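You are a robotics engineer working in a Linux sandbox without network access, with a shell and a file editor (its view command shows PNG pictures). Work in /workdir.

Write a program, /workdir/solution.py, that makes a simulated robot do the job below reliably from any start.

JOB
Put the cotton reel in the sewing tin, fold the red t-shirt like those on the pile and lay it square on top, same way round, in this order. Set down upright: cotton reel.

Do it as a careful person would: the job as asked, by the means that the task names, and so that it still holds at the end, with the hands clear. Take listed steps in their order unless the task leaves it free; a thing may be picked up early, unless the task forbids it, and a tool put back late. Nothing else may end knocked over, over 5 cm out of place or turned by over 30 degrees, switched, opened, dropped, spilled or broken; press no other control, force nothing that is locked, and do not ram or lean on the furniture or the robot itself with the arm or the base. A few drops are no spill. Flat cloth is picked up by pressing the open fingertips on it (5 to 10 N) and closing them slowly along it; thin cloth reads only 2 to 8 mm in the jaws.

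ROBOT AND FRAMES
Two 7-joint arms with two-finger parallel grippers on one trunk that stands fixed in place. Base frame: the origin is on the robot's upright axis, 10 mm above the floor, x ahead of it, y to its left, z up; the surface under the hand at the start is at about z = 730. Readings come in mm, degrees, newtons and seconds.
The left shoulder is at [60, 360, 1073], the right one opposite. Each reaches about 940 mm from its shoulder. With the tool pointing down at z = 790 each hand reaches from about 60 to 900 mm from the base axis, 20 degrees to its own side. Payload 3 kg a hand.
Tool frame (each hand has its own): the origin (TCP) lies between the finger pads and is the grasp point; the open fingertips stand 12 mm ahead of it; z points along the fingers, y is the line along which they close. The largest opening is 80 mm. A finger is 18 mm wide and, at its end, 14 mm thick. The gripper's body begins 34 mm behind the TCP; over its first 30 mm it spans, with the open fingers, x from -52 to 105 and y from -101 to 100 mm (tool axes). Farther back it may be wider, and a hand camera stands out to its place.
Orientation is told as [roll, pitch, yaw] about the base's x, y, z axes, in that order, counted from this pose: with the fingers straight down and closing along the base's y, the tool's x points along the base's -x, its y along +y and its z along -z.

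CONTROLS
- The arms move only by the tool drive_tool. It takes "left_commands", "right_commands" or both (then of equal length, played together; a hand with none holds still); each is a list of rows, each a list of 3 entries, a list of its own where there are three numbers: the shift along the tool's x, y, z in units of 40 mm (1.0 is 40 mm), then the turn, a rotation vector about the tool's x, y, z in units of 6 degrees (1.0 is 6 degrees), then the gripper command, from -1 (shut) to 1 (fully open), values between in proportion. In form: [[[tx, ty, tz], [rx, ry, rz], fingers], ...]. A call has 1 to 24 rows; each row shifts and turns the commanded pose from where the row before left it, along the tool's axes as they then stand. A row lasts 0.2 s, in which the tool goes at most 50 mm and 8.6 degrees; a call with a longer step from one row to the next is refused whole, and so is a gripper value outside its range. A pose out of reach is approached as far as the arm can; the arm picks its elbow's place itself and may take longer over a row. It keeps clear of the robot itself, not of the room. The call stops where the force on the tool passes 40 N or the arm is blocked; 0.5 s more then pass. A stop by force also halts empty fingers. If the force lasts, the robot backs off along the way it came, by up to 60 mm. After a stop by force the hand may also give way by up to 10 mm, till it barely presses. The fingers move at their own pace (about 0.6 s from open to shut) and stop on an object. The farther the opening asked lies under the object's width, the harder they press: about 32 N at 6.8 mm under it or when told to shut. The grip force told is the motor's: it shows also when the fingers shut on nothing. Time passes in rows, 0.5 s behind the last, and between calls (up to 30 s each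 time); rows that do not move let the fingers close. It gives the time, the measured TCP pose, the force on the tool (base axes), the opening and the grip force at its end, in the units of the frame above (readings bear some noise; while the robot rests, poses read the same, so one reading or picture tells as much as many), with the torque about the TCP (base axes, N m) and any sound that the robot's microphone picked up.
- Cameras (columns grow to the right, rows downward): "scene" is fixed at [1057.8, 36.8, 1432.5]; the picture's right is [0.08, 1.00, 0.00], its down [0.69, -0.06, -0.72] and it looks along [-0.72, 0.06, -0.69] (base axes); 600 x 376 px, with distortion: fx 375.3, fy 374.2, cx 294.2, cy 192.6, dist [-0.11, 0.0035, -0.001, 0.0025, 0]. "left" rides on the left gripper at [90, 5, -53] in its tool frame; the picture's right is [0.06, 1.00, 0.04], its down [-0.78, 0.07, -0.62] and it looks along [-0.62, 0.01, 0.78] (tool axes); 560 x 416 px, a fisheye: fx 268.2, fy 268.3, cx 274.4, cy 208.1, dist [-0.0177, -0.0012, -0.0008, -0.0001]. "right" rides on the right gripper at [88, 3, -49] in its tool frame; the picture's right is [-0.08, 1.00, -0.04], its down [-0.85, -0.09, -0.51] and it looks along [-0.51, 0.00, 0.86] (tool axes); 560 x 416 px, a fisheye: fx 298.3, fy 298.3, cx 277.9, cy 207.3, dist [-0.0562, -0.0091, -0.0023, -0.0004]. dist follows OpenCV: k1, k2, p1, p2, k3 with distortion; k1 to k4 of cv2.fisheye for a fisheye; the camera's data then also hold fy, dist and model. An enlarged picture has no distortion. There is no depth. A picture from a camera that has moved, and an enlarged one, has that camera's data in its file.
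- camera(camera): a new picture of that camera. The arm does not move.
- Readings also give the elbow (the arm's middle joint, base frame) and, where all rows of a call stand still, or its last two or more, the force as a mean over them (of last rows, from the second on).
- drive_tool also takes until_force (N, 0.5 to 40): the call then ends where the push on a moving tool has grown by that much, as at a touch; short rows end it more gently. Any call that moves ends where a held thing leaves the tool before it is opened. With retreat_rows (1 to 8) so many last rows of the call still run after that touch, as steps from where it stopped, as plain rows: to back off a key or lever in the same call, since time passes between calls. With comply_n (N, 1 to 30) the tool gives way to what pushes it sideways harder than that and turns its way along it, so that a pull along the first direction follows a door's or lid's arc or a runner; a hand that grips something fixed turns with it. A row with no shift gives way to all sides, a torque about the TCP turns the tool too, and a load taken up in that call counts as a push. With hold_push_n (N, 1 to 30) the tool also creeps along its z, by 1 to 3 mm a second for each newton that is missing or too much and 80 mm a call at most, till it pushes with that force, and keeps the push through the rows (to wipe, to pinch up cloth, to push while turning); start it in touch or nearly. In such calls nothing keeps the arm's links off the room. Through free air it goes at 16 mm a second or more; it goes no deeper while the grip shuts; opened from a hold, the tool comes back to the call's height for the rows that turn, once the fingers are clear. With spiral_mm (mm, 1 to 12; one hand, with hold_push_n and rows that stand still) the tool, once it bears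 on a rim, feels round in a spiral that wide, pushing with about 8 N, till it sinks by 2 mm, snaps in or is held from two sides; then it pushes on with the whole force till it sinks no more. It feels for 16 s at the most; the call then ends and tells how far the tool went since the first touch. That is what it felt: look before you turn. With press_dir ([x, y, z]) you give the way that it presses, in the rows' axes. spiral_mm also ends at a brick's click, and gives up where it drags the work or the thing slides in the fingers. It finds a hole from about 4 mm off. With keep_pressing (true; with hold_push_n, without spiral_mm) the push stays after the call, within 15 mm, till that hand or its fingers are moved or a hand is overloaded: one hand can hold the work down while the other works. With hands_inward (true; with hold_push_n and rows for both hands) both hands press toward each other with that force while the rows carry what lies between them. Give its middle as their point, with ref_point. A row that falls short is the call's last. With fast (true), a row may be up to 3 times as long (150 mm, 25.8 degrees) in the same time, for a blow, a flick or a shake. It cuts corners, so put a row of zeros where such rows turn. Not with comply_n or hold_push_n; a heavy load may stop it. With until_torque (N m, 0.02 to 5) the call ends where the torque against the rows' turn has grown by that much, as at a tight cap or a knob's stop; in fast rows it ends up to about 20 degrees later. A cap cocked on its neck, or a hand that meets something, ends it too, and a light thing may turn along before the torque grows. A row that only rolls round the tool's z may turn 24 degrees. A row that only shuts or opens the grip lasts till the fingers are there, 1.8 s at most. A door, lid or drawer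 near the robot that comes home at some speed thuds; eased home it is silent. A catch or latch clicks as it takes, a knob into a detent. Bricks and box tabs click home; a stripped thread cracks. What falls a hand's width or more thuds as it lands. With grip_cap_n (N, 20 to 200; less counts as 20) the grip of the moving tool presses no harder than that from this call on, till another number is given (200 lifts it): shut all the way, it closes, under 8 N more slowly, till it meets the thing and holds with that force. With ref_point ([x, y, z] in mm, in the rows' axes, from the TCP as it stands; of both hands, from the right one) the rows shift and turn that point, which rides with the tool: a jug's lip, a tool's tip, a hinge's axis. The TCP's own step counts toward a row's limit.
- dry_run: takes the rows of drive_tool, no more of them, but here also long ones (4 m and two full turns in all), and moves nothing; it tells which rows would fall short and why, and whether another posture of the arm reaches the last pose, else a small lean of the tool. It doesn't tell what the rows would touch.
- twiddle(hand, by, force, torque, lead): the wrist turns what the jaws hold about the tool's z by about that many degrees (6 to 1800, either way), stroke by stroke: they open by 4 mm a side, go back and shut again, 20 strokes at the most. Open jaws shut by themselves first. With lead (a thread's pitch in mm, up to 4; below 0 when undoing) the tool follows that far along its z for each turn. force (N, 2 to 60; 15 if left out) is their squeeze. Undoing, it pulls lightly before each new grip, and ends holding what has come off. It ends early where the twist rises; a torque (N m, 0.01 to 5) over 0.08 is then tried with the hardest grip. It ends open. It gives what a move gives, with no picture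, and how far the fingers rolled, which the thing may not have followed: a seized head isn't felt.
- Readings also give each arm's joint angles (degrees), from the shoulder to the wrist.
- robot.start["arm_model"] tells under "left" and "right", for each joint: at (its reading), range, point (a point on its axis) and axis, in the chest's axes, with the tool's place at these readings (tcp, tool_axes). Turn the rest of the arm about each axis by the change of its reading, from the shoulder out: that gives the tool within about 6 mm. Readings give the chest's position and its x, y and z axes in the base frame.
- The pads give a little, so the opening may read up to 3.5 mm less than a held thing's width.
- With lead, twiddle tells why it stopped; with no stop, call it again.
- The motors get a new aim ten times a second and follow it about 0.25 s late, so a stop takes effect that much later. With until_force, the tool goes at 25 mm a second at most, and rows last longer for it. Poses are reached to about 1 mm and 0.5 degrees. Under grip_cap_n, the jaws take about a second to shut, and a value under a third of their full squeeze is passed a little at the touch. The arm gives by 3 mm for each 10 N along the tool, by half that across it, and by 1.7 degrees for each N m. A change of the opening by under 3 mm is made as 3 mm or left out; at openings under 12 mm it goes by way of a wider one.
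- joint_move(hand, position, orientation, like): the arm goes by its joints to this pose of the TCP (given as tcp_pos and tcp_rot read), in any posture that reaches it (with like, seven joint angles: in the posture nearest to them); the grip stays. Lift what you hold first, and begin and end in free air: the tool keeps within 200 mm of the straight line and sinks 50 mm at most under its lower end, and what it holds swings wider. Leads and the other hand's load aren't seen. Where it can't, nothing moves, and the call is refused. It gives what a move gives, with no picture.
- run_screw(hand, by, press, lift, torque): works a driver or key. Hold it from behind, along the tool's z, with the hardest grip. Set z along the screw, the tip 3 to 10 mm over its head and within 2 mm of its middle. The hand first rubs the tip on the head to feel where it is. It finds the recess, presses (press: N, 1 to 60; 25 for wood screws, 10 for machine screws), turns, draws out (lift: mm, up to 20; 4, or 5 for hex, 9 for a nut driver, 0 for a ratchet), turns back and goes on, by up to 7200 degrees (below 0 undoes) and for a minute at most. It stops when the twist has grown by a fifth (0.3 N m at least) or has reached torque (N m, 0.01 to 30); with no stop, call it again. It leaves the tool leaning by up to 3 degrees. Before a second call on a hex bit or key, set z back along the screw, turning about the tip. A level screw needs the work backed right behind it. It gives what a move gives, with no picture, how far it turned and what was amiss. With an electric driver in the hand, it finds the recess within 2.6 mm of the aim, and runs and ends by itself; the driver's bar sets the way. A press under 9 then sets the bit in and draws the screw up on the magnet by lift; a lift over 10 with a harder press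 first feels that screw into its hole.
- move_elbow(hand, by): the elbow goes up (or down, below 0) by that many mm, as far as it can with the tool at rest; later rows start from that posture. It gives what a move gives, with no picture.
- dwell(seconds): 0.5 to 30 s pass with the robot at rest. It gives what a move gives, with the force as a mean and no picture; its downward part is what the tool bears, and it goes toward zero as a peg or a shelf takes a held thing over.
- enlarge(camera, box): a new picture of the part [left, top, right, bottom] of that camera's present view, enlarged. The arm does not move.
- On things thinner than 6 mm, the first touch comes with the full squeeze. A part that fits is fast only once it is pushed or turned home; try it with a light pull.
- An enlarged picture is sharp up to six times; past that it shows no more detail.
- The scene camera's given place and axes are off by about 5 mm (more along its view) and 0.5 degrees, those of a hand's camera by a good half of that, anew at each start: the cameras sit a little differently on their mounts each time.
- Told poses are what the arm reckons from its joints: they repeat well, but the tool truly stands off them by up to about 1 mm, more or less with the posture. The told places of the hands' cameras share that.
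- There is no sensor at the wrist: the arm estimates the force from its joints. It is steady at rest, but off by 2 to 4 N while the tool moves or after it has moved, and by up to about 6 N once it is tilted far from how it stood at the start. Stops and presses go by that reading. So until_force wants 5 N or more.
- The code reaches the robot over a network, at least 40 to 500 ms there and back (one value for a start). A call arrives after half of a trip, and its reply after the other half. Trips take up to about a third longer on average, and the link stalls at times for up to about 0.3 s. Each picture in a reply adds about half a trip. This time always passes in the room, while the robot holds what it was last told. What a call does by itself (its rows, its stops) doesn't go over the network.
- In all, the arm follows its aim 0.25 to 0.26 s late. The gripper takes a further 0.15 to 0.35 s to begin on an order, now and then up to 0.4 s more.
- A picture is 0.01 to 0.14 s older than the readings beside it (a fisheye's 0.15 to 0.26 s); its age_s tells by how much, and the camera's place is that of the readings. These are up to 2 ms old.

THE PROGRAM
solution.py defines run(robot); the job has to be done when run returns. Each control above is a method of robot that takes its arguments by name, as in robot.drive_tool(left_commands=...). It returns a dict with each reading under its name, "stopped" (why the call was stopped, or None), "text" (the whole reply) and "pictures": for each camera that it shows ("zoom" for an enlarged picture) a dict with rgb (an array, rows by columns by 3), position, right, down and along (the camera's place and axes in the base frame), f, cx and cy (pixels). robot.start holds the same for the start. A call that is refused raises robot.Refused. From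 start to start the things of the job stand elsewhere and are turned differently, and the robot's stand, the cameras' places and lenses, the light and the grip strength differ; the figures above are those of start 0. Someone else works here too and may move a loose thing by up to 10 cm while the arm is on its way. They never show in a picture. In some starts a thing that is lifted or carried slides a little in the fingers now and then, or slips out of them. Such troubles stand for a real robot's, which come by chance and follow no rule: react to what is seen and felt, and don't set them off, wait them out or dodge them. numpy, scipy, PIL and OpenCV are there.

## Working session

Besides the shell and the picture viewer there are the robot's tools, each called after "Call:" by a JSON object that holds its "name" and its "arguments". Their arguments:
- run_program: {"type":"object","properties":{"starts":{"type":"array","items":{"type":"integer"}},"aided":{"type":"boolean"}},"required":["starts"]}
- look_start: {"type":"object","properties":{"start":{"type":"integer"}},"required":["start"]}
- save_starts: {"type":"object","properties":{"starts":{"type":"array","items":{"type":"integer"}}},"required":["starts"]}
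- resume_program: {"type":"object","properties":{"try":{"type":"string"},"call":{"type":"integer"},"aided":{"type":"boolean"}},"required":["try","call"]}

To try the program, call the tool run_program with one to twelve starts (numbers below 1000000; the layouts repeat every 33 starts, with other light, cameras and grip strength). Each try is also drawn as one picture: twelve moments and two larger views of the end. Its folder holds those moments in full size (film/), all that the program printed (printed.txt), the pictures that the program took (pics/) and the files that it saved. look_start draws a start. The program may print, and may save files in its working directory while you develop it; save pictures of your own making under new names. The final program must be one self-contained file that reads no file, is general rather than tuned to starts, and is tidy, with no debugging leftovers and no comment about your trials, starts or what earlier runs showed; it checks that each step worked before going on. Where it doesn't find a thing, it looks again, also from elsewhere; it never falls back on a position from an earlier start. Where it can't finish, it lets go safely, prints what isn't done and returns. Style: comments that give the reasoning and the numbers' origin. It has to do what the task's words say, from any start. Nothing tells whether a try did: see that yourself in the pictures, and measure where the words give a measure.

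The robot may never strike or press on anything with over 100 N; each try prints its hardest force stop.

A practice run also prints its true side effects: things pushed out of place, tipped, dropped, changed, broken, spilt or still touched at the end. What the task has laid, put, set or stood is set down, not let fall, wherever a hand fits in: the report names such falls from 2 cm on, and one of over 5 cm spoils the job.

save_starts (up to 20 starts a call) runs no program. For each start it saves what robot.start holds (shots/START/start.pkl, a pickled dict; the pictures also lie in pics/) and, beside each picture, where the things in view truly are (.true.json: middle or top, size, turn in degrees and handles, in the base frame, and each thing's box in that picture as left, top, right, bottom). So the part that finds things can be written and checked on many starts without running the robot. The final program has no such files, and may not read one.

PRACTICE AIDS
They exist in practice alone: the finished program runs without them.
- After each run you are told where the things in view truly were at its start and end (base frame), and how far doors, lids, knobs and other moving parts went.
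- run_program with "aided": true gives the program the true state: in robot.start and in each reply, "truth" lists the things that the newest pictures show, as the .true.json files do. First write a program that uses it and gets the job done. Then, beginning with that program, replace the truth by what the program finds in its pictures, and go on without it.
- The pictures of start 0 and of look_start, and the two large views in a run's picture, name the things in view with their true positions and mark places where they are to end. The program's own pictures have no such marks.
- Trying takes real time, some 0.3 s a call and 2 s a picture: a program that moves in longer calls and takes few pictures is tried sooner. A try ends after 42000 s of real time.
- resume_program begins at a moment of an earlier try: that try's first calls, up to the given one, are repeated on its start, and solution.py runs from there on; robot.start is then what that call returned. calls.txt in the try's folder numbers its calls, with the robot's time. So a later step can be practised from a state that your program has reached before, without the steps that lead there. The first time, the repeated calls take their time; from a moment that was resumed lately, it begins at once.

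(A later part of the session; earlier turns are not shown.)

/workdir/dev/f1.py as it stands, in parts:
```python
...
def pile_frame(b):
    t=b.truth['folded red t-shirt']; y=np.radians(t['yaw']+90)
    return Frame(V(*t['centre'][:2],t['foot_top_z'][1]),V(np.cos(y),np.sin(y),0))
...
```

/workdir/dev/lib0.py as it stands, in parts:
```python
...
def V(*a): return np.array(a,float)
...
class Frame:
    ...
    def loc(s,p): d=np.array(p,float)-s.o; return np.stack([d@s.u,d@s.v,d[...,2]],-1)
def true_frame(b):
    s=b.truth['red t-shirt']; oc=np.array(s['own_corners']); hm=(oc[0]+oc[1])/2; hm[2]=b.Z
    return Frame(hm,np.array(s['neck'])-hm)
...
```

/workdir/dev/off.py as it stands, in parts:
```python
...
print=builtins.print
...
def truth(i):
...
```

View /workdir/pics/a.png

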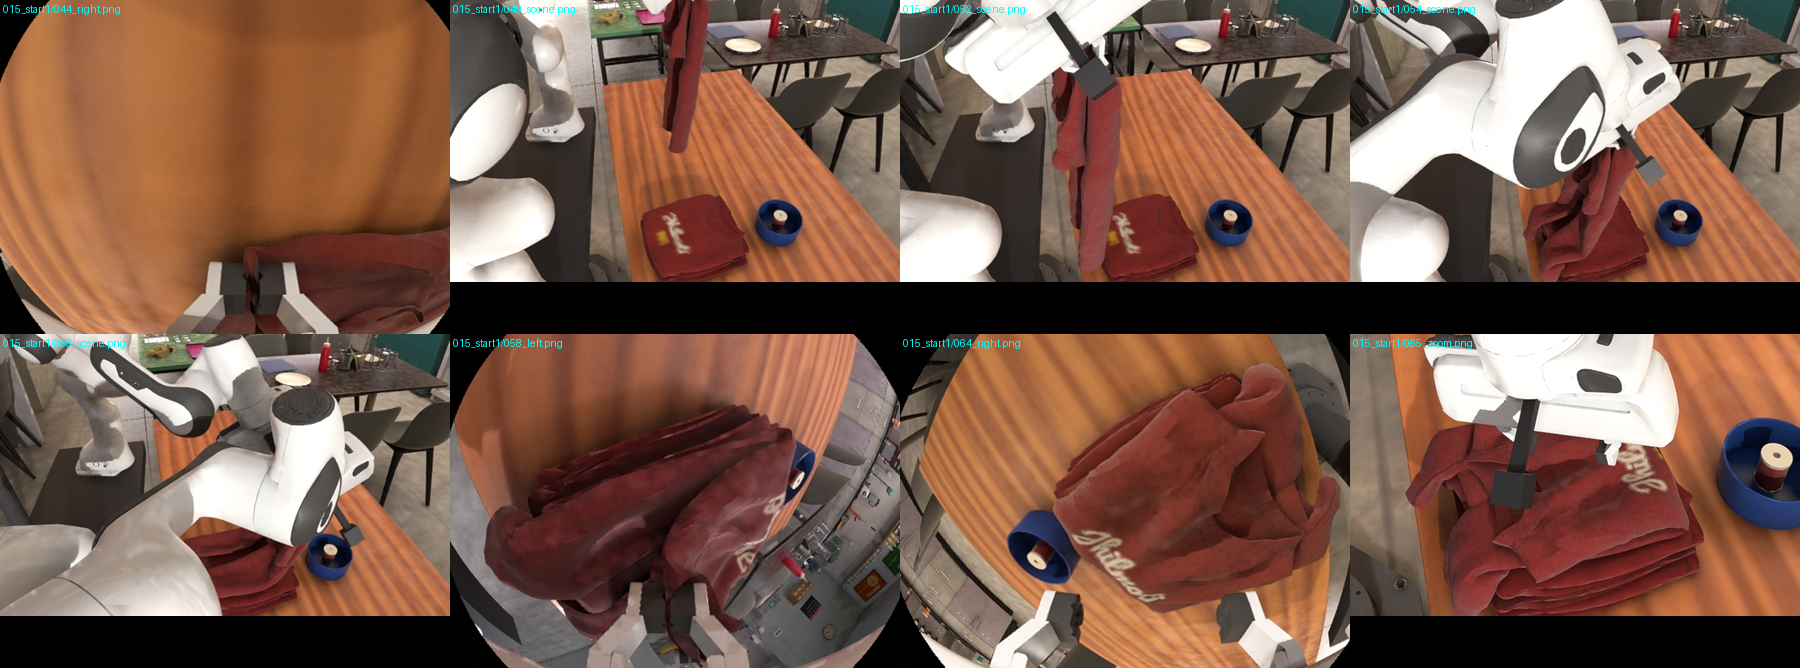

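```bash
cd /workdir; ls; ls dev runs; wc -l dev/*.py; cat dev/lib0.py
```

```text
__pycache__
dev
pics
runs
shots
solution.py
start0
dev:
e1.py
e10.py
e2.py
e3.py
e4.py
e5.py
e6.py
e7.py
e8.py
e9.py
f1.py
last.sh
lib0.py
mk.sh
mont.py
off.py
starts.py

runs:
002_start1
004_start2
005_start2
005_start20
005_start31
006_start1
006_start2
006_start20
006_start31
006_start34
006_start35
007_start2
008_start2
009_start2
010_start2
011_start2
012_start2
013_start1
013_start2
013_start31
013_start34
013_start35
014_start2
015_start1
   24 dev/e1.py
   13 dev/e10.py
    9 dev/e2.py
   18 dev/e3.py
   20 dev/e4.py
   19 dev/e5.py
   19 dev/e6.py
   15 dev/e7.py
   44 dev/e8.py
    8 dev/e9.py
   98 dev/f1.py
  105 dev/lib0.py
   10 dev/mont.py
   18 dev/off.py
    1 dev/starts.py
  421 total
import numpy as np, cv2, time, pickle
from scipy.spatial.transform import Rotation as Rot, Slerp
import builtins
def print(*a):
    with open('log.txt','a') as f: builtins.print(*a,file=f)
R0=np.diag([-1.,1.,-1.])
def rpy(r=0,p=0,y=0): return Rot.from_euler('xyz',[r,p,y],degrees=True).as_matrix()@R0
def rot(axis,deg): 
    a=np.array(axis,float); return Rot.from_rotvec(a/np.linalg.norm(a)*np.radians(deg)).as_matrix()
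def V(*a): return np.array(a,float)
class Bot:
    def __init__(s,robot):
        s.r=robot; s.last=robot.start; s.truth={}
        s.grip={h:(s.last[h+'_gripper_width'] if s.last[h+'_grasp_force']<3 else 0) for h in('left','right')}
        s.upd(robot.start)
    def upd(s,rep):
        if 'left_tcp_pos' in rep: s.last=rep
        for t in rep.get('truth',[]) or []:
            k=t['name']+('_top' if 'top' in t else '')
            if k.startswith('folded') and k in s.truth and s.truth[k]['centre'][2]>t['centre'][2]+8: continue
            s.truth[k]=t
        return rep
    def pose(s,h): return np.array(s.last[h+'_tcp_pos'],float), rpy(*s.last[h+'_tcp_rot'])
    def info(s,tag,hands=('left','right')):
        print(tag,'t=%.1f'%s.last['clock'],*['%s p%s r%s F%s w%s g%s'%(h[0].upper(),s.last[h+'_tcp_pos'],s.last[h+'_tcp_rot'],s.last[h+'_ft_force'],s.last[h+'_gripper_width'],s.last[h+'_grasp_force']) for h in hands],s.last['stopped'] or '')
    def play(s,paths,**kw):
        """paths: hand -> list of (p,R,width)"""
        n=len(next(iter(paths.values())))
        for i in range(0,n,24):
            a={}
            for h,path in paths.items():
                p,R=s.pose(h); rows=[]
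                for q,Q,w in path[i:i+24]:
                    rows.append([(R.T@(q-p)/40).tolist(),(np.degrees(Rot.from_matrix(R.T@Q).as_rotvec())/6).tolist(),float(np.clip(w/40-1,-1,1))])
                    p,R=q,Q; s.grip[h]=w
                a[h+'_commands']=rows
            rep=s.upd(s.r.drive_tool(**a,**kw))
            err=max(np.linalg.norm(s.pose(h)[0]-paths[h][i:i+24][-1][0]) for h in paths)
            if rep['stopped'] or (err>4 and not kw): print('SHORT %.0f'%err,rep['stopped'],[l for l in rep['text'].split('\n') if not l.startswith(('left_','right_','chest','clock','left joints','right joints','stop'))])
            if rep['stopped'] and 'left the tool' not in rep['stopped']: break
        return rep
    def via(s,ways,step=40,turn=7,**kw):
        """ways: hand -> list of (p,R,w) (None keeps)"""
        cur={h:(*s.pose(h),s.grip[h]) for h in ways}; paths={h:[] for h in ways}
        for k in range(len(next(iter(ways.values())))):
            tg={h:tuple(c if t is None else t for c,t in zip(cur[h],ways[h][k])) for h in ways}
            n=1
            for h in ways:
                n=max(n,np.linalg.norm(tg[h][0]-cur[h][0])/step,np.degrees(Rot.from_matrix(cur[h][1].T@tg[h][1]).magnitude())/turn)
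            n=int(np.ceil(n))
            for h in ways:
                p,R,w=cur[h]; q,Q,v=tg[h]; rv=Rot.from_matrix(R.T@Q).as_rotvec()
                paths[h]+=[(p+(q-p)*i/n,R@Rot.from_rotvec(rv*i/n).as_matrix(),w+(v-w)*i/n) for i in range(1,n+1)]
            cur=tg
        return s.play(paths,**kw)
    def go(s,h,p=None,R=None,w=None,**kw): return s.via({h:[(p,R,w)]},**kw)
    def still(s,widths,**kw):
        a={h+'_commands':[[[0,0,0],[0,0,0],float(np.clip(w/40-1,-1,1))] for w in ws] for h,ws in widths.items()}
        for h,ws in widths.items(): s.grip[h]=ws[-1]
        return s.upd(s.r.drive_tool(**a,**kw))
    def cam(s,c): return s.upd(s.r.camera(camera=c))['pictures'][c]
    def zoom(s,c,box): return s.upd(s.r.enlarge(camera=c,box=[int(b) for b in box]))['pictures']['zoom']
def project(c,P):
    d=np.asarray(P,float)-c['position']; x,y,z=d@np.array(c['right']),d@np.array(c['down']),d@np.array(c['along'])
    k=c.get('dist')
    if c.get('model')=='fisheye':
        r=np.hypot(x,y)+1e-9; t=np.arctan2(r,z); td=t*(1+k[0]*t**2+k[1]*t**4+k[2]*t**6+k[3]*t**8); td=np.where(t<1.35,td,9); u,v=x/r*td,y/r*td
    else:
        z=np.maximum(z,1e-3); u,v=x/z,y/z
        if k is not None:
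            r2=u*u+v*v; g=np.where(r2<1.8,1+k[0]*r2+k[1]*r2**2+k[4]*r2**3,9)
            u,v=u*g+2*k[2]*u*v+k[3]*(r2+2*u*u),v*g+k[2]*(r2+2*v*v)+2*k[3]*u*v
    return np.stack([c['cx']+c['f']*u,c['cy']+c.get('fy',c['f'])*v],-1)
def zoom_at(b,P,rad):
    c=b.scene; uv=project(c,P); r=rad*c['f']/np.linalg.norm(P-c['position']); H,W=c['rgb'].shape[:2]
    return b.zoom('scene',[max(0,uv[0]-r),max(0,uv[1]-r*.7),min(W,uv[0]+r),min(H,uv[1]+r*.7)])
UP=V(0,0,1)
def unit(a): return a/np.linalg.norm(a)
def ang(d): return np.degrees(np.arctan2(d[1],d[0]))
def jaw(d,near=0):
    y=ang(d)-90; y=(y-near+90)%180-90+near
    return rpy(0,0,y)
class Frame:
    def __init__(s,o,u): s.o=np.array(o,float); s.u=unit(V(u[0],u[1],0)); s.v=V(-s.u[1],s.u[0],0); s.yaw=ang(s.u)
    def __call__(s,a,c,z=0): return s.o+a*s.u+c*s.v+z*UP
    def loc(s,p): d=np.array(p,float)-s.o; return np.stack([d@s.u,d@s.v,d[...,2]],-1)
def true_frame(b):
    s=b.truth['red t-shirt']; oc=np.array(s['own_corners']); hm=(oc[0]+oc[1])/2; hm[2]=b.Z
    return Frame(hm,np.array(s['neck'])-hm)
def tell(b,F,tag):
    s=b.truth['red t-shirt']; print(tag,'own',F.loc(s['own_corners']).round().astype(int).tolist(),'neck',F.loc(s['neck']).round(),'cor',F.loc(s['corners'])[:,:2].round().astype(int).tolist(),'top',s['top_z']-F.o[2],{k:v for k,v in s.items() if k not in('own_corners','neck','corners','top_z','name','centre')})
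def pinch(b,g,push=7,h0=17,n=8):
    """g: hand -> (inner point, dir to edge, opening, R)"""
    b.via({h:[(p+d*w/2+UP*70,R,w),(p+d*w/2+UP*(h0+10),R,w),(p+d*w/2+UP*h0,R,w)] for h,(p,d,w,R) in g.items()})
    b.info('pre',g)
    paths={}
    for h,(p,d,w,R) in g.items():
        q,Q=b.pose(h)
        paths[h]=[(q,Q,w)]*4+[(q-d*w/2*np.clip((i-1)/n,0,1),Q,w*max(0,1-i/n)) for i in range(1,n+3)]
    b.play(paths,hold_push_n=push); b.info('pinched',g)
def start_no(robot):
    return STARTS.get(tuple(robot.start['left_tcp_pos']),-1)
def top_view(b,P,yaw=0):
    b.via({'left':[(b.pose('left')[0]+UP*60,None,None),(V(min(P[0]-20,600),P[1],b.Z+420),rpy(0,22,yaw),80)],'right':[(b.pose('right')[0]+UP*60,None,None),(V(400,-200,b.Z+250),rpy(0,0,0),80)]})
    b.cam('left')
```

```bash
cd /workdir; cat dev/f1.py; cat dev/mk.sh dev/last.sh dev/off.py dev/mont.py
```

```text
def reel(b):
    r=b.truth['cotton reel']; p=V(*r['centre'][:2],r['foot_top_z'][1]-10); t=V(*b.truth['sewing tin']['centre'][:2],p[2]+5)
    b.via({'right':[(p+UP*120,rpy(0,0,0),60),(p+UP*20,None,None),(p,None,None)]}); b.still({'right':[0]})
    b.via({'right':[(p+UP*100,None,None),(t+UP*100,None,None),(t+UP*20,None,None),(t+UP*5,None,None),(t,None,None)]}); b.info('tin',['right']); b.still({'right':[46]}); b.go('right',t+UP*150)
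    b.go('right',V(400,-150,b.Z+200))
def side_fold(b,F,sg,bite=22,hk=.85,tilt=25,half=107,pics=False,drag=0):
    sd=unit(sg*F.v*np.cos(.42)-F.u*np.sin(.42))
    along=unit(F.u*np.cos(.42)+sg*F.v*np.sin(.42))
    E={'right':F(18,sg*182),'left':F(388,sg*274)-along*35}
    D={'right':sg*F.v,'left':sd}
    pinch(b,{h:(E[h]-D[h]*bite,D[h],bite+15,jaw(D[h])) for h in E})
    P={h:b.pose(h) for h in E}
    if drag:
        b.via({h:[(P[h][0]+UP*30,None,None),(P[h][0]+UP*30+F.v*sg*(drag-8),None,None)] for h in E},step=15)
    paths={h:[] for h in E}; N=14
    for h in E:
        p,R=P[h]; a,c,z=F.loc(p); d=sg*c-half
        dy=2*((F.yaw+90-ang(D[h])+90)%180-90)
        for i in range(3 if drag else 1,N+1):
            t=i/N; th=np.pi*t
            x=.5*(np.cos(th)+1-2*t); hz=.5*(np.sin(th)+1-abs(1-2*t))
            paths[h].append((F(a,sg*(drag+half+d*x),z+hk*d*hz+14*t),rot(F.u,sg*tilt*t)@rot(UP,dy*t)@R,0))
    b.via(paths); b.info('end')
    b.via({h:[(None,None,36),(b.pose(h)[0]-sg*F.v*25+UP*8,None,None),(b.pose(h)[0]-sg*F.v*45+UP*50,None,None)] for h in E},step=20)
def slide(b,g,moves,push=6,h0=30,step=15,turn=6):
    b.via({h:[(p+UP*80,R,80),(p+UP*h0,R,80)] for h,(p,R) in g.items()})
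    b.still({h:[80]*6 for h in g},hold_push_n=push); b.info('pressed',g)
    b.via({h:[(b.pose(h)[0]+moves[h][0]*t,rot(UP,moves[h][1]*t)@b.pose(h)[1],80) for t in(.5,1)] for h in g},step=step,turn=turn,hold_push_n=push); b.info('slid',g)
def half_frame(b):
    oc=np.array(b.truth['red t-shirt']['own_corners']); d=oc[2]-oc[1]; y=np.radians(ang(d))-np.arctan2(92,387); u=V(np.cos(y),np.sin(y),0)
    o=oc[1]-182*V(-u[1],u[0],0); o[2]=b.Z; return Frame(o,u)
def strip_frame(b):
    s=b.truth['red t-shirt']; C=np.array(s['corners']); n=np.array(s['neck']); C=C[np.argsort(-np.linalg.norm(C-n,axis=1))]; o=C[:2].mean(0); o[2]=b.Z
    return Frame(o,n-o)
def half_fold(b,F,mode='u',bite=25,back=0,c0=75,L=474,hk=.7,tilt=0):
    S={'right':-1,'left':1}
    if mode=='u': g={h:(F(bite,s*c0),-F.u,bite+15,rpy(0,0,F.yaw-90*s)) for h,s in S.items()}
    elif mode=='v': g={h:(F(18,s*(107-bite)),s*F.v,bite+15,rpy(0,0,F.yaw)) for h,s in S.items()}
    else: g={'left':(F(bite,0),-F.u,bite+15,rpy(0,0,F.yaw-90))}
    pinch(b,g,h0=22)
    for h in g: b.cam(h)
    P={h:b.pose(h) for h in g}
    if back: b.via({h:[(P[h][0]+UP*40,None,None),(P[h][0]+UP*40-F.u*(back-8),None,None)] for h in g},step=15)
    paths={h:[] for h in g}; N=20
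    for h in g:
        p,R=P[h]; a,c,z=F.loc(p); d=L/2-(a-8 if mode!='v' else a)
        for i in range(2 if back else 1,N+1):
            t=i/N; th=np.pi*t
            x=.5*(np.cos(th)+1-2*t); hz=.5*(np.sin(th)+1-abs(1-2*t))
            paths[h].append((F(L/2-back-d*x,c,z+hk*d*hz+20*t),rot(F.v,tilt*t)@R,0))
    b.via({h:p[:10] for h,p in paths.items()}); b.info('mid'); zoom_at(b,F(240,0,60),330)
    b.via({h:p[10:] for h,p in paths.items()}); b.info('end'); zoom_at(b,F(300,0),250)
    b.via({h:[(None,None,36),(b.pose(h)[0]+(F.u if mode!='v' else S[h]*F.v)*20+UP*8,None,None),(b.pose(h)[0]+F.u*20+UP*50,None,None)] for h in g},step=20)
def packet_frame(b):
    s=b.truth['red t-shirt']; C=np.array(s['corners']); n=np.array(s['neck']); C=C[np.argsort(-np.linalg.norm(C-n,axis=1))]; o=C.mean(0); o[2]=b.Z
    return Frame(o,C[2:].mean(0)-C[:2].mean(0))
def pile_frame(b):
    t=b.truth['folded red t-shirt']; y=np.radians(t['yaw']+90)
    return Frame(V(*t['centre'][:2],t['foot_top_z'][1]),V(np.cos(y),np.sin(y),0))
def scoop(b,g,push=8,h0=28,n=14,hs=7.5,wmin=12,lean=None):
    """g: hand -> (inner point, dir to edge, opening, R)"""
    def pose(h,c,w):
        p,d,w0,R=g[h]; th=np.degrees(np.arcsin(hs/(max(w,wmin)+14))); T=rot(np.cross(UP,d),th)
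        return c+T@(d*max(w,wmin)/2+UP*12),T@R
    b.via({h:[(*pose(h,p+UP*z,w),w) for z in(60,h0,h0-12)] for h,(p,d,w,R) in g.items()})
    b.still({h:[g[h][2]]*5 for h in g},hold_push_n=push)
    b.info('pre',g)
    paths={}
    for h,(p,d,w,R) in g.items():
        c=b.pose(h)[0]-pose(h,0*UP,w)[0]
        paths[h]=[(*pose(h,c,w*(1-np.clip((i-1.5)/n,0,1))),w*max(0,1-i/n)) for i in range(1,n+3)]
    b.play(paths,hold_push_n=push); b.info('pinched',g)
def squeeze(b,g,push=7,h0=18,n=12,w=80):
    b.via({h:[(p+UP*z,R,w) for z in(80,h0+12,h0)] for h,(p,R) in g.items()}); b.info('pre',g)
    b.play({h:[(*b.pose(h),w)]*5+[(b.pose(h)[0]+b.pose(h)[1][:,0]*.3*(i%2),b.pose(h)[1],w*max(0,1-i/n)) for i in range(1,n+3)] for h in g},hold_push_n=push); b.still({h:[0] for h in g}); b.info('squeezed',g)
S={'right':-1,'left':1}
def RR(F,s,t=0,l=0,y=0): return rot(F.v,t)@rot(UP,-s*y)@rot(F.u,-s*l)@rpy(0,0,F.yaw-90*s)
def stretch(h,p,R):
    d=p-207*R[:,2]-V(60,360*S[h],1073); a=d@R[:,2]; return np.hypot(np.sqrt(d@d-a*a)-88,a)
def both(b,F,pts,c0,step=25,**kw):
    w={h:[(F(u,s*c0,z),RR(F,s,*o),None) for u,z,*o in pts] for h,s in S.items()}
    print('stretch',[[int(stretch(h,p,R)) for p,R,_ in w[h]] for h in S])
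    return b.via(w,step=step,**kw)
def rise(b,hs,dz=80): b.via({h:[(b.pose(h)[0]+UP*dz,None,None)] for h in hs})
def collar_corners(b,F):
    s=b.truth['red t-shirt']; C=np.array(s['corners']); C=C[np.argsort(np.linalg.norm(C-s['neck'],axis=1))][:2]; C[:,2]=b.Z
    C=C[np.argsort(C@F.v)]; return {'right':C[0],'left':C[1]}
def shoulders(b,F,bite):
    C=collar_corners(b,F)
    pinch(b,{h:(C[h]-bite*F.u-s*15*F.v,F.u,bite+26,RR(F,s)) for h,s in S.items()},h0=20,n=10)
    b.cam('left'); b.cam('right')
    m=(b.pose('left')[0]+b.pose('right')[0])/2; m[2]=b.Z
    return Frame(m,F.u),np.linalg.norm(b.pose('left')[0]-b.pose('right')[0])/2
def spin(b,to,yaw):
    b.cam('scene'); F=packet_frame(b); dy=-((F.yaw-yaw)%360)
    b.go('right',V(420,-300,b.Z+250),rpy(0,0,45))
    slide(b,{'left':(F(0,0),rpy(0,0,(F.yaw+90)%180-90+20))},{'left':(V(*(to-F.o)[:2],0),dy-25)},h0=35)
    b.go('left',b.pose('left')[0]+UP*220); b.cam('left'); F=packet_frame(b); tell(b,F,'spun %.0f'%F.yaw); return F
#!/bin/bash
cd /workdir
python3 - <<'P' > dev/starts.py
import pickle,glob
print('STARTS=',{tuple(pickle.load(open(f,'rb'))['left_tcp_pos']):int(f.split('/')[1]) for f in glob.glob('shots/*/start.pkl')})
P
cat dev/lib0.py dev/starts.py "$@" > solution.py; python3 -m py_compile solution.py; date
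cd /workdir; date; r=$(ls -d runs/* | tail -1); cat $r/log.txt | sed 's/ F\[[^]]*\]//g' | cut -c1-230; python3 dev/mont.py pics/a.png 4 ${2:-420} $(ls $r/pics/*.png | tail -${1:-12})
import sys,json,glob,os
exec(open('/workdir/dev/lib0.py').read())
print=builtins.print
from PIL import Image
def load(f):
    c=json.load(open(f.replace('.png','.json'))); c={k:(np.array(v) if isinstance(v,list) else v) for k,v in c.items()}; c['rgb']=np.array(Image.open(f).convert('RGB')); return c
def ortho(c,z,x0=100,x1=1200,y0=-900,y1=900,res=3):
    X,Y=np.meshgrid(np.arange(x1,x0,-res),np.arange(y1,y0,-res),indexing='ij')
    uv=project(c,np.stack([X,Y,np.full(X.shape,z)],-1)).astype(np.float32)
    return cv2.remap(c['rgb'],uv[...,0],uv[...,1],cv2.INTER_LINEAR)
def truth(i):
    th={}
    for c in ('scene','left','right'):
        for t in json.load(open(f'/workdir/shots/{i%33}/pics/000_{c}.true.json'))['things']:
            k=t['name']+('_top' if 'top' in t else '')
            if k.startswith('folded') and k in th and th[k]['centre'][2]>t['centre'][2]: continue
            th[k]=t
    return th
import sys,glob,os
from PIL import Image,ImageDraw
out,cols,w=sys.argv[1],int(sys.argv[2]),int(sys.argv[3]); fs=sys.argv[4:]
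ims=[Image.open(f).convert('RGB') for f in fs]
ims=[i.resize((w,int(i.height*w/i.width)),Image.LANCZOS) for i in ims]
h=max(i.height for i in ims)
W=Image.new('RGB',(w*cols,h*((len(ims)+cols-1)//cols)))
for k,i in enumerate(ims):
    ImageDraw.Draw(i).text((3,3),fs[k].replace('runs/','').replace('pics/',''),fill=(0,255,255)); W.paste(i,(w*(k%cols),h*(k//cols)))
W.save(out)
```

```bash
cd /workdir; cat dev/e8.py dev/e9.py dev/e10.py; ls runs/013_start31 runs/013_start31/pics; ls start0 start0/pics; cat shots/0/pics/000_scene.true.json | head -c 3000
```

```text
def run(robot):
    b=Bot(robot); t0=time.time(); n=start_no(robot)
    b.scene=robot.start['pictures']['scene']; b.Z=b.truth['cotton reel']['foot_top_z'][0]; G=pile_frame(b)
    reel(b)
    F0=F=true_frame(b)
    side_fold(b,F,-1)
    slide(b,{'right':(F(40,-80),rpy(0,0,F.yaw+90)),'left':(F(350,-80),rpy(0,0,F.yaw-90))},{h:(-(100 if n%33==31 else 120)*F.v,0) for h in('left','right')})
    rise(b,S); b.cam('scene'); F=half_frame(b)
    side_fold(b,F,1); b.cam('scene'); F=strip_frame(b); tell(b,F,'strip')
    back=0
    while np.linalg.norm((F(485-back,-85)-V(60,-360,0))[:2])>780: back+=5
    print('back',back)
    bite={2:22,31:28,1:16}[n%33]
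    if n<33:
        b.via({'right':[(V(420,-200,b.Z+200),rpy(0,0,90),None)],'left':[(F(250,0,120),rpy(0,0,F.yaw),None)]})
        slide(b,{'left':(F(back+20,0),rpy(0,0,F.yaw-90))},{'left':(-back*F.u,0)},h0=22); rise(b,['left'],120); b.cam('scene'); tell(b,F,'back')
        H,c0=shoulders(b,F,bite)
        e=back+30
        both(b,H,[(-10,40,0),(min(0,e-110),120,-10),(min(e-190,-10),200,-15)],c0); b.cam('scene'); tell(b,H,'up')
        hem=H.loc(b.truth['red t-shirt']['own_corners'])[:2,0].mean()
        both(b,H,[(hem+230,205,-15),(hem+150,165,-20),(hem+70,100,-25),(hem+30,55,-25),(hem+5,35,-25)],c0); b.info('over'); b.cam('left')
        b.via({h:[(None,None,40),(b.pose(h)[0]-H.u*25+UP*5,None,None),(b.pose(h)[0]-H.u*35+UP*60,None,None)] for h in S},step=15)
        top_view(b,H(hem+120,0)); tell(b,H,'folded')
        F=spin(b,H(hem+150,30),-35)
        C=collar_corners(b,F)
        squeeze(b,{h:(C[h]-F.u*17-s*F.v*17,RR(F,s,0,5,38)) for h,s in S.items()}); b.cam('left'); b.cam('right')
        m=(b.pose('left')[0]+b.pose('right')[0])/2; m[2]=b.Z; H=Frame(m,F.u); c0=np.linalg.norm(b.pose('left')[0]-b.pose('right')[0])/2
        both(b,H,[(-15,70,-10,8,38),(-80,170,-20,10,38),(-140,230,-20,10,38),(-150,310,-20,10,38)],c0)
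        both(b,G,[(-110,245,-20,12,38)],c0); zoom_at(b,G(-100,0,130),280); tell(b,G,'hang')
        both(b,G,[(-110,185,-20,12,38),(-55,170,-20,12,38),(20,100,-15,10,38),(75,50,-10,8,38),(100,20,0,5,38)],c0,step=20); b.cam('left'); tell(b,G,'laid')
        b.still({h:[75] for h in S}); rise(b,S,60)
    else:
        half_fold(b,F,'u',bite=20,back=back,L=410,tilt=20,c0=82); rise(b,S)
        F=spin(b,F(320-back,30),-140)
        F=Frame(F.o,-F.u); C=collar_corners(b,F)
        pinch(b,{h:(C[h]+bite*F.u-s*15*F.v,-F.u,bite+26,RR(F,s)) for h,s in S.items()},h0=20,n=10); b.cam('left'); b.cam('right')
        m=(b.pose('left')[0]+b.pose('right')[0])/2; m[2]=b.Z; H=Frame(m,F.u); c0=np.linalg.norm(b.pose('left')[0]-b.pose('right')[0])/2
        both(b,H,[(15,70,0,5),(100,190,-15,12),(180,280,-35,15),(180,550,-45,15)],c0); b.cam('scene'); tell(b,H,'hang')
        both(b,G,[(125,485,-45,15)],c0); b.cam('scene')
        both(b,G,[(120,455,-45,15),(80,430,-40,15),(-110,240,-10,12)],c0); zoom_at(b,G(0,0,100),280); tell(b,G,'half')
        both(b,G,[(-110,215,0,12),(-40,170,10,12),(40,100,20,12),(85,55,25,12),(108,35,30,12)],c0); b.cam('left'); tell(b,G,'laid')
        b.via({h:[(None,None,40),(b.pose(h)[0]+G.u*25+UP*5,None,None),(b.pose(h)[0]+G.u*25+UP*60,None,None)] for h in S},step=15)
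    b.via({'left':[(V(500,200,1000),rpy(),80)],'right':[(G(0,-30,200),rpy(0,22,G.yaw),80)]}); b.cam('right'); zoom_at(b,G(0,0,0),220); tell(b,G,'end')
    print(time.time()-t0)
def run(robot):
    b=Bot(robot); t0=time.time()
    b.scene=b.cam('scene'); b.Z=734
    G=Frame(V(491,-264,796),V(np.cos(.244),np.sin(.244),0)); c0=92
    both(b,G,[(-60,250,0,12,-30),(100,250,0,12,-38),(100,180,0,12,-38),(50,165,10,12,-38),(-20,100,15,10,-38)],c0,step=20); b.cam('left')
    both(b,G,[(-70,50,10,8,-38),(-95,20,0,6,-38)],c0,step=20); b.cam('left'); tell(b,G,'laid'); b.info('laid')
    b.still({h:[78] for h in S}); b.cam('left'); rise(b,S,60)
    b.via({'left':[(V(500,200,1000),rpy(0,0,-45),80)]}); b.via({'right':[(G(0,0,200),rpy(0,22,G.yaw),80)]}); b.cam('right'); zoom_at(b,G(0,0,0),220); tell(b,G,'end')
def run(robot):
    b=Bot(robot); t0=time.time()
    b.scene=b.cam('scene'); b.Z=745
    G=Frame(V(440,-224,807),V(np.cos(.175),np.sin(.175),0)); F=strip_frame(b)
    b.go('left',F(460,110,130))
    H,c0=shoulders(b,F,30)
    both(b,H,[(-15,70,0,5),(-100,190,-15,12),(-180,280,-30,15),(-200,545,-40,15)],c0); b.cam('scene'); tell(b,H,'hang')
    both(b,G,[(-120,485,-30,15)],c0); b.cam('scene'); tell(b,G,'hang')
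    both(b,G,[(-135,440,-30,15),(-85,430,-30,15),(0,345,-30,15)],c0); b.cam('scene'); tell(b,G,'touch')
    both(b,G,[(110,235,-25,12)],c0); b.cam('scene'); tell(b,G,'half')
    both(b,G,[(110,215,-25,12),(40,170,-25,12),(-40,100,-30,12),(-85,55,-35,12),(-105,35,-35,12)],c0); b.cam('left'); tell(b,G,'laid')
    b.via({h:[(None,None,40),(b.pose(h)[0]-G.u*25+UP*5,None,None),(b.pose(h)[0]-G.u*25+UP*60,None,None)] for h in S},step=15)
    b.via({'left':[(V(500,200,1000),rpy(0,0,-45),80)]}); b.via({'right':[(G(0,0,200),rpy(0,22,G.yaw),80)]}); b.cam('right'); zoom_at(b,G(0,0,0),220); tell(b,G,'end')
runs/013_start31:
calls.txt
film
film.png
log.txt
pics
printed.txt
solution.py

runs/013_start31/pics:
000_left.json
000_left.png
000_right.json
000_right.png
000_scene.json
000_scene.png
021_scene.json
021_scene.png
028_scene.json
028_scene.png
036_scene.json
036_scene.png
040_left.json
040_left.png
041_right.json
041_right.png
043_scene.json
043_scene.png
046_left.json
046_left.png
050_left.json
050_left.png
051_scene.json
051_scene.png
start0:
pics

start0/pics:
000_left.json
000_left.png
000_right.json
000_right.png
000_scene.json
000_scene.png
{"time_s": 0.0, "things": [{"name": "cotton reel", "centre": [302.0, 78.0, 756.0], "size": [30.0, 30.0, 51.0], "yaw": 178.0, "tilt": 0, "foot_top_z": [730.0, 782.0], "box": [282, 169, 293, 192]}, {"name": "sewing tin", "top": [670.0, -136.0, 735.0], "size": [89.0, 89.0], "yaw": -11.0}, {"name": "red t-shirt", "centre": [649.0, 250.0, 733.0], "corners": [[772.0, 527.0, 733.0], [387.0, 428.0, 733.0], [392.0, 64.0, 732.0], [781.0, -22.0, 733.0]], "top_z": 738.0, "own_corners": [[392.0, 64.0, 732.0], [387.0, 428.0, 733.0], [772.0, 527.0, 733.0], [781.0, -22.0, 733.0]], "lies_open": 1.0, "neck": [873.0, 254.0, 732.0], "box": [245, 200, 530, 404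]}, {"name": "sewing tin", "centre": [670.0, -136.0, 757.0], "size": [125.0, 125.0, 54.0], "yaw": -11.0, "tilt": 0, "foot_top_z": [730.0, 784.0], "box": [157, 274, 227, 345]}, {"name": "folded red t-shirt", "centre": [434.0, -210.0, 782.0], "size": [215.0, 244.0, 21.0], "yaw": -91.0, "tilt": 0, "foot_top_z": [772.0, 792.0], "box": [119, 203, 212, 256]}, {"name": "folded red t-shirt", "centre": [432.0, -209.0, 761.0], "size": [215.0, 244.0, 21.0], "yaw": -90.0, "tilt": 0, "foot_top_z": [749.0, 773.0], "box": [125, 205, 215, 260]}, {"name": "folded red t-shirt", "centre": [437.0, -217.0, 741.0], "size": [215.0, 244.0, 21.0], "yaw": -93.0, "tilt": 0, "foot_top_z": [729.0, 752.0], "box": [123, 247, 211, 268]}]}
```

View /workdir/start0/pics/000_scene.png

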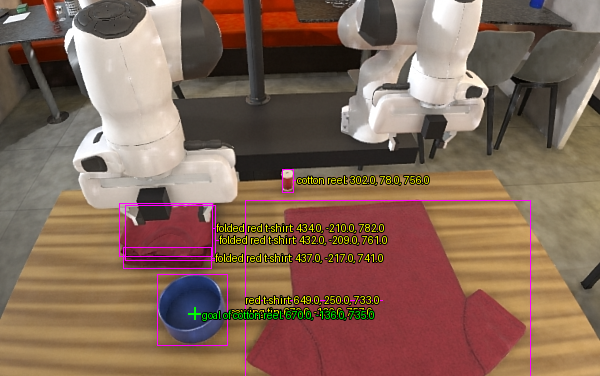

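```bash
cd /workdir; cat > /tmp/t.py <<'E'
exec(open('dev/off.py').read())
exec(open('dev/f1.py').read())
class B: pass
for i in range(33):
    b=B(); b.truth=truth(i)
    try:
        b.Z=b.truth['red t-shirt']['centre'][2]-3
        F=true_frame(b); G=pile_frame(b)
    except Exception as e: print(i,'?',list(b.truth)); continue
    L=V(60,360,0); R=V(60,-360,0)
    d=lambda p,s:int(np.linalg.norm((p-s)[:2]))
    t=b.truth.get('sewing tin'); tl=F.loc(t['centre'])[:2].round() if t else None; tg=G.loc(t['centre'])[:2].round() if t else None
    print(i,'hem',F.o[:2].round(),'yaw %.0f'%F.yaw,'pile',G.o[:2].round(),'%.0f'%G.yaw,'L->pileFL',d(G(105,85),L),'R->pileNR',d(G(-120,-85),R),'L->rsh',d(F(455,-107),L),'pile in F',F.loc(G.o)[:2].round(),'tin F',tl,'G',tg)
E
python3 /tmp/t.py
```

```text
0 hem [390. 246.] yaw 1 pile [ 434. -210.] -1 L->pileFL 684 R->pileNR 261 L->rsh 814 pile in F [  37. -457.] tin F [ 274. -387.] G [235.  78.]
1 hem [320. 218.] yaw 5 pile [ 440. -224.] 10 L->pileFL 672 R->pileNR 278 L->rsh 752 pile in F [  79. -451.] tin F [ 311. -467.] G [230. -36.]
2 hem [320. 176.] yaw 15 pile [ 491. -264.] 14 L->pileFL 727 R->pileNR 335 L->rsh 746 pile in F [  49. -470.] tin F [ 331. -482.] G [282.  -5.]
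3 hem [432. 332.] yaw -10 pile [ 425. -160.] -15 L->pileFL 674 R->pileNR 271 L->rsh 828 pile in F [  82. -485.] tin F [ 462. -408.] G [373. 107.]
4 hem [292. 185.] yaw 12 pile [ 463. -232.] 12 L->pileFL 689 R->pileNR 303 L->rsh 724 pile in F [  81. -443.] tin F [ 350. -418.] G [269.  25.]
5 hem [400. 236.] yaw 8 pile [ 529. -209.] 1 L->pileFL 748 R->pileNR 356 L->rsh 823 pile in F [  67. -459.] tin F [ 353. -471.] G [285.  22.]
6 hem [356. 314.] yaw 3 pile [ 425. -155.] 0 L->pileFL 637 R->pileNR 272 L->rsh 766 pile in F [  43. -472.] tin F [ 399. -468.] G [355.  24.]
7 hem [425. 216.] yaw -5 pile [ 411. -299.] -9 L->pileFL 754 R->pileNR 219 L->rsh 859 pile in F [  31. -514.] tin F [ 278. -503.] G [246.  28.]
8 hem [334. 209.] yaw -0 pile [ 452. -284.] 1 L->pileFL 745 R->pileNR 273 L->rsh 772 pile in F [ 120. -493.] tin F [ 463. -455.] G [345.  31.]
9 hem [331. 220.] yaw 13 pile [ 528. -228.] 14 L->pileFL 729 R->pileNR 372 L->rsh 751 pile in F [  87. -481.] tin F [ 369. -453.] G [282.  26.]
10 hem [456. 232.] yaw -10 pile [ 425. -250.] -11 L->pileFL 730 R->pileNR 236 L->rsh 881 pile in F [  58. -480.] tin F [ 308. -379.] G [249. 102.]
11 hem [384. 202.] yaw -7 pile [ 401. -245.] -7 L->pileFL 701 R->pileNR 216 L->rsh 826 pile in F [  73. -442.] tin F [ 402. -404.] G [330.  37.]
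12 hem [365.  48.] yaw 3 pile [ 371. -388.] -11 L->pileFL 808 R->pileNR 197 L->rsh 860 pile in F [ -19. -436.] tin F [ 304. -453.] G [318.  63.]
13 hem [260. 300.] yaw 16 pile [ 438. -116.] 8 L->pileFL 602 R->pileNR 306 L->rsh 667 pile in F [  57. -449.] tin F [ 296. -444.] G [236.  38.]
14 hem [448. 270.] yaw 7 pile [ 470. -194.] -11 L->pileFL 721 R->pileNR 295 L->rsh 863 pile in F [ -32. -464.] tin F [ 184. -527.] G [225.   6.]
15 hem [340. 148.] yaw -4 pile [ 379. -322.] -12 L->pileFL 760 R->pileNR 185 L->rsh 806 pile in F [  74. -466.] tin F [ 340. -429.] G [259.  72.]
16 hem [278. 346.] yaw 8 pile [ 437. -120.] 10 L->pileFL 599 R->pileNR 305 L->rsh 686 pile in F [  93. -483.] tin F [ 388. -441.] G [296.  31.]
17 hem [394. 207.] yaw -7 pile [ 415. -234.] -10 L->pileFL 709 R->pileNR 230 L->rsh 834 pile in F [  78. -435.] tin F [ 457. -406.] G [378.  45.]
18 hem [256. 311.] yaw 4 pile [ 387. -170.] 1 L->pileFL 617 R->pileNR 232 L->rsh 668 pile in F [  95. -489.] tin F [ 373. -423.] G [273.  82.]
19 hem [451. 298.] yaw -2 pile [ 464. -189.] -13 L->pileFL 718 R->pileNR 291 L->rsh 861 pile in F [  29. -487.] tin F [ 307. -426.] G [261. 114.]
20 hem [269. 238.] yaw 10 pile [ 417. -181.] 6 L->pileFL 635 R->pileNR 259 L->rsh 691 pile in F [  73. -438.] tin F [ 307. -339.] G [227. 115.]
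21 hem [436. 284.] yaw -11 pile [ 397. -204.] -13 L->pileFL 681 R->pileNR 224 L->rsh 845 pile in F [  58. -486.] tin F [ 396. -449.] G [337.  47.]
22 hem [322. 118.] yaw 2 pile [ 424. -286.] -5 L->pileFL 742 R->pileNR 237 L->rsh 793 pile in F [  84. -408.] tin F [ 351. -384.] G [262.  59.]
23 hem [359. 138.] yaw -1 pile [ 425. -292.] -2 L->pileFL 741 R->pileNR 242 L->rsh 824 pile in F [  75. -429.] tin F [ 377. -386.] G [302.  47.]
24 hem [310. 216.] yaw 14 pile [ 498. -213.] 7 L->pileFL 713 R->pileNR 332 L->rsh 731 pile in F [  82. -461.] tin F [ 326. -449.] G [241.  40.]
25 hem [358. 164.] yaw 4 pile [ 485. -293.] -1 L->pileFL 779 R->pileNR 303 L->rsh 806 pile in F [  99. -464.] tin F [ 382. -436.] G [280.  51.]
26 hem [454. 290.] yaw -11 pile [ 446. -209.] -17 L->pileFL 728 R->pileNR 267 L->rsh 861 pile in F [  87. -491.] tin F [ 370. -424.] G [275.  97.]
27 hem [364. 234.] yaw 18 pile [ 580. -216.] 6 L->pileFL 780 R->pileNR 412 L->rsh 775 pile in F [  70. -494.] tin F [ 302. -493.] G [227.  48.]
28 hem [360. 242.] yaw -5 pile [ 390. -261.] -11 L->pileFL 716 R->pileNR 199 L->rsh 789 pile in F [  77. -498.] tin F [ 322. -526.] G [246.  -3.]
29 hem [409. 196.] yaw -7 pile [ 421. -230.] -9 L->pileFL 708 R->pileNR 238 L->rsh 852 pile in F [  67. -421.] tin F [ 371. -355.] G [302.  74.]
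30 hem [340. 252.] yaw -2 pile [ 392. -238.] -5 L->pileFL 685 R->pileNR 210 L->rsh 767 pile in F [  68. -487.] tin F [ 349. -422.] G [277.  80.]
31 hem [321. 207.] yaw 12 pile [ 486. -204.] 15 L->pileFL 679 R->pileNR 334 L->rsh 746 pile in F [  76. -436.] tin F [ 414. -408.] G [339.  11.]
32 hem [337. 136.] yaw -1 pile [ 390. -323.] -1 L->pileFL 741 R->pileNR 213 L->rsh 805 pile in F [  62. -457.] tin F [ 357. -375.] G [296.  82.]
```

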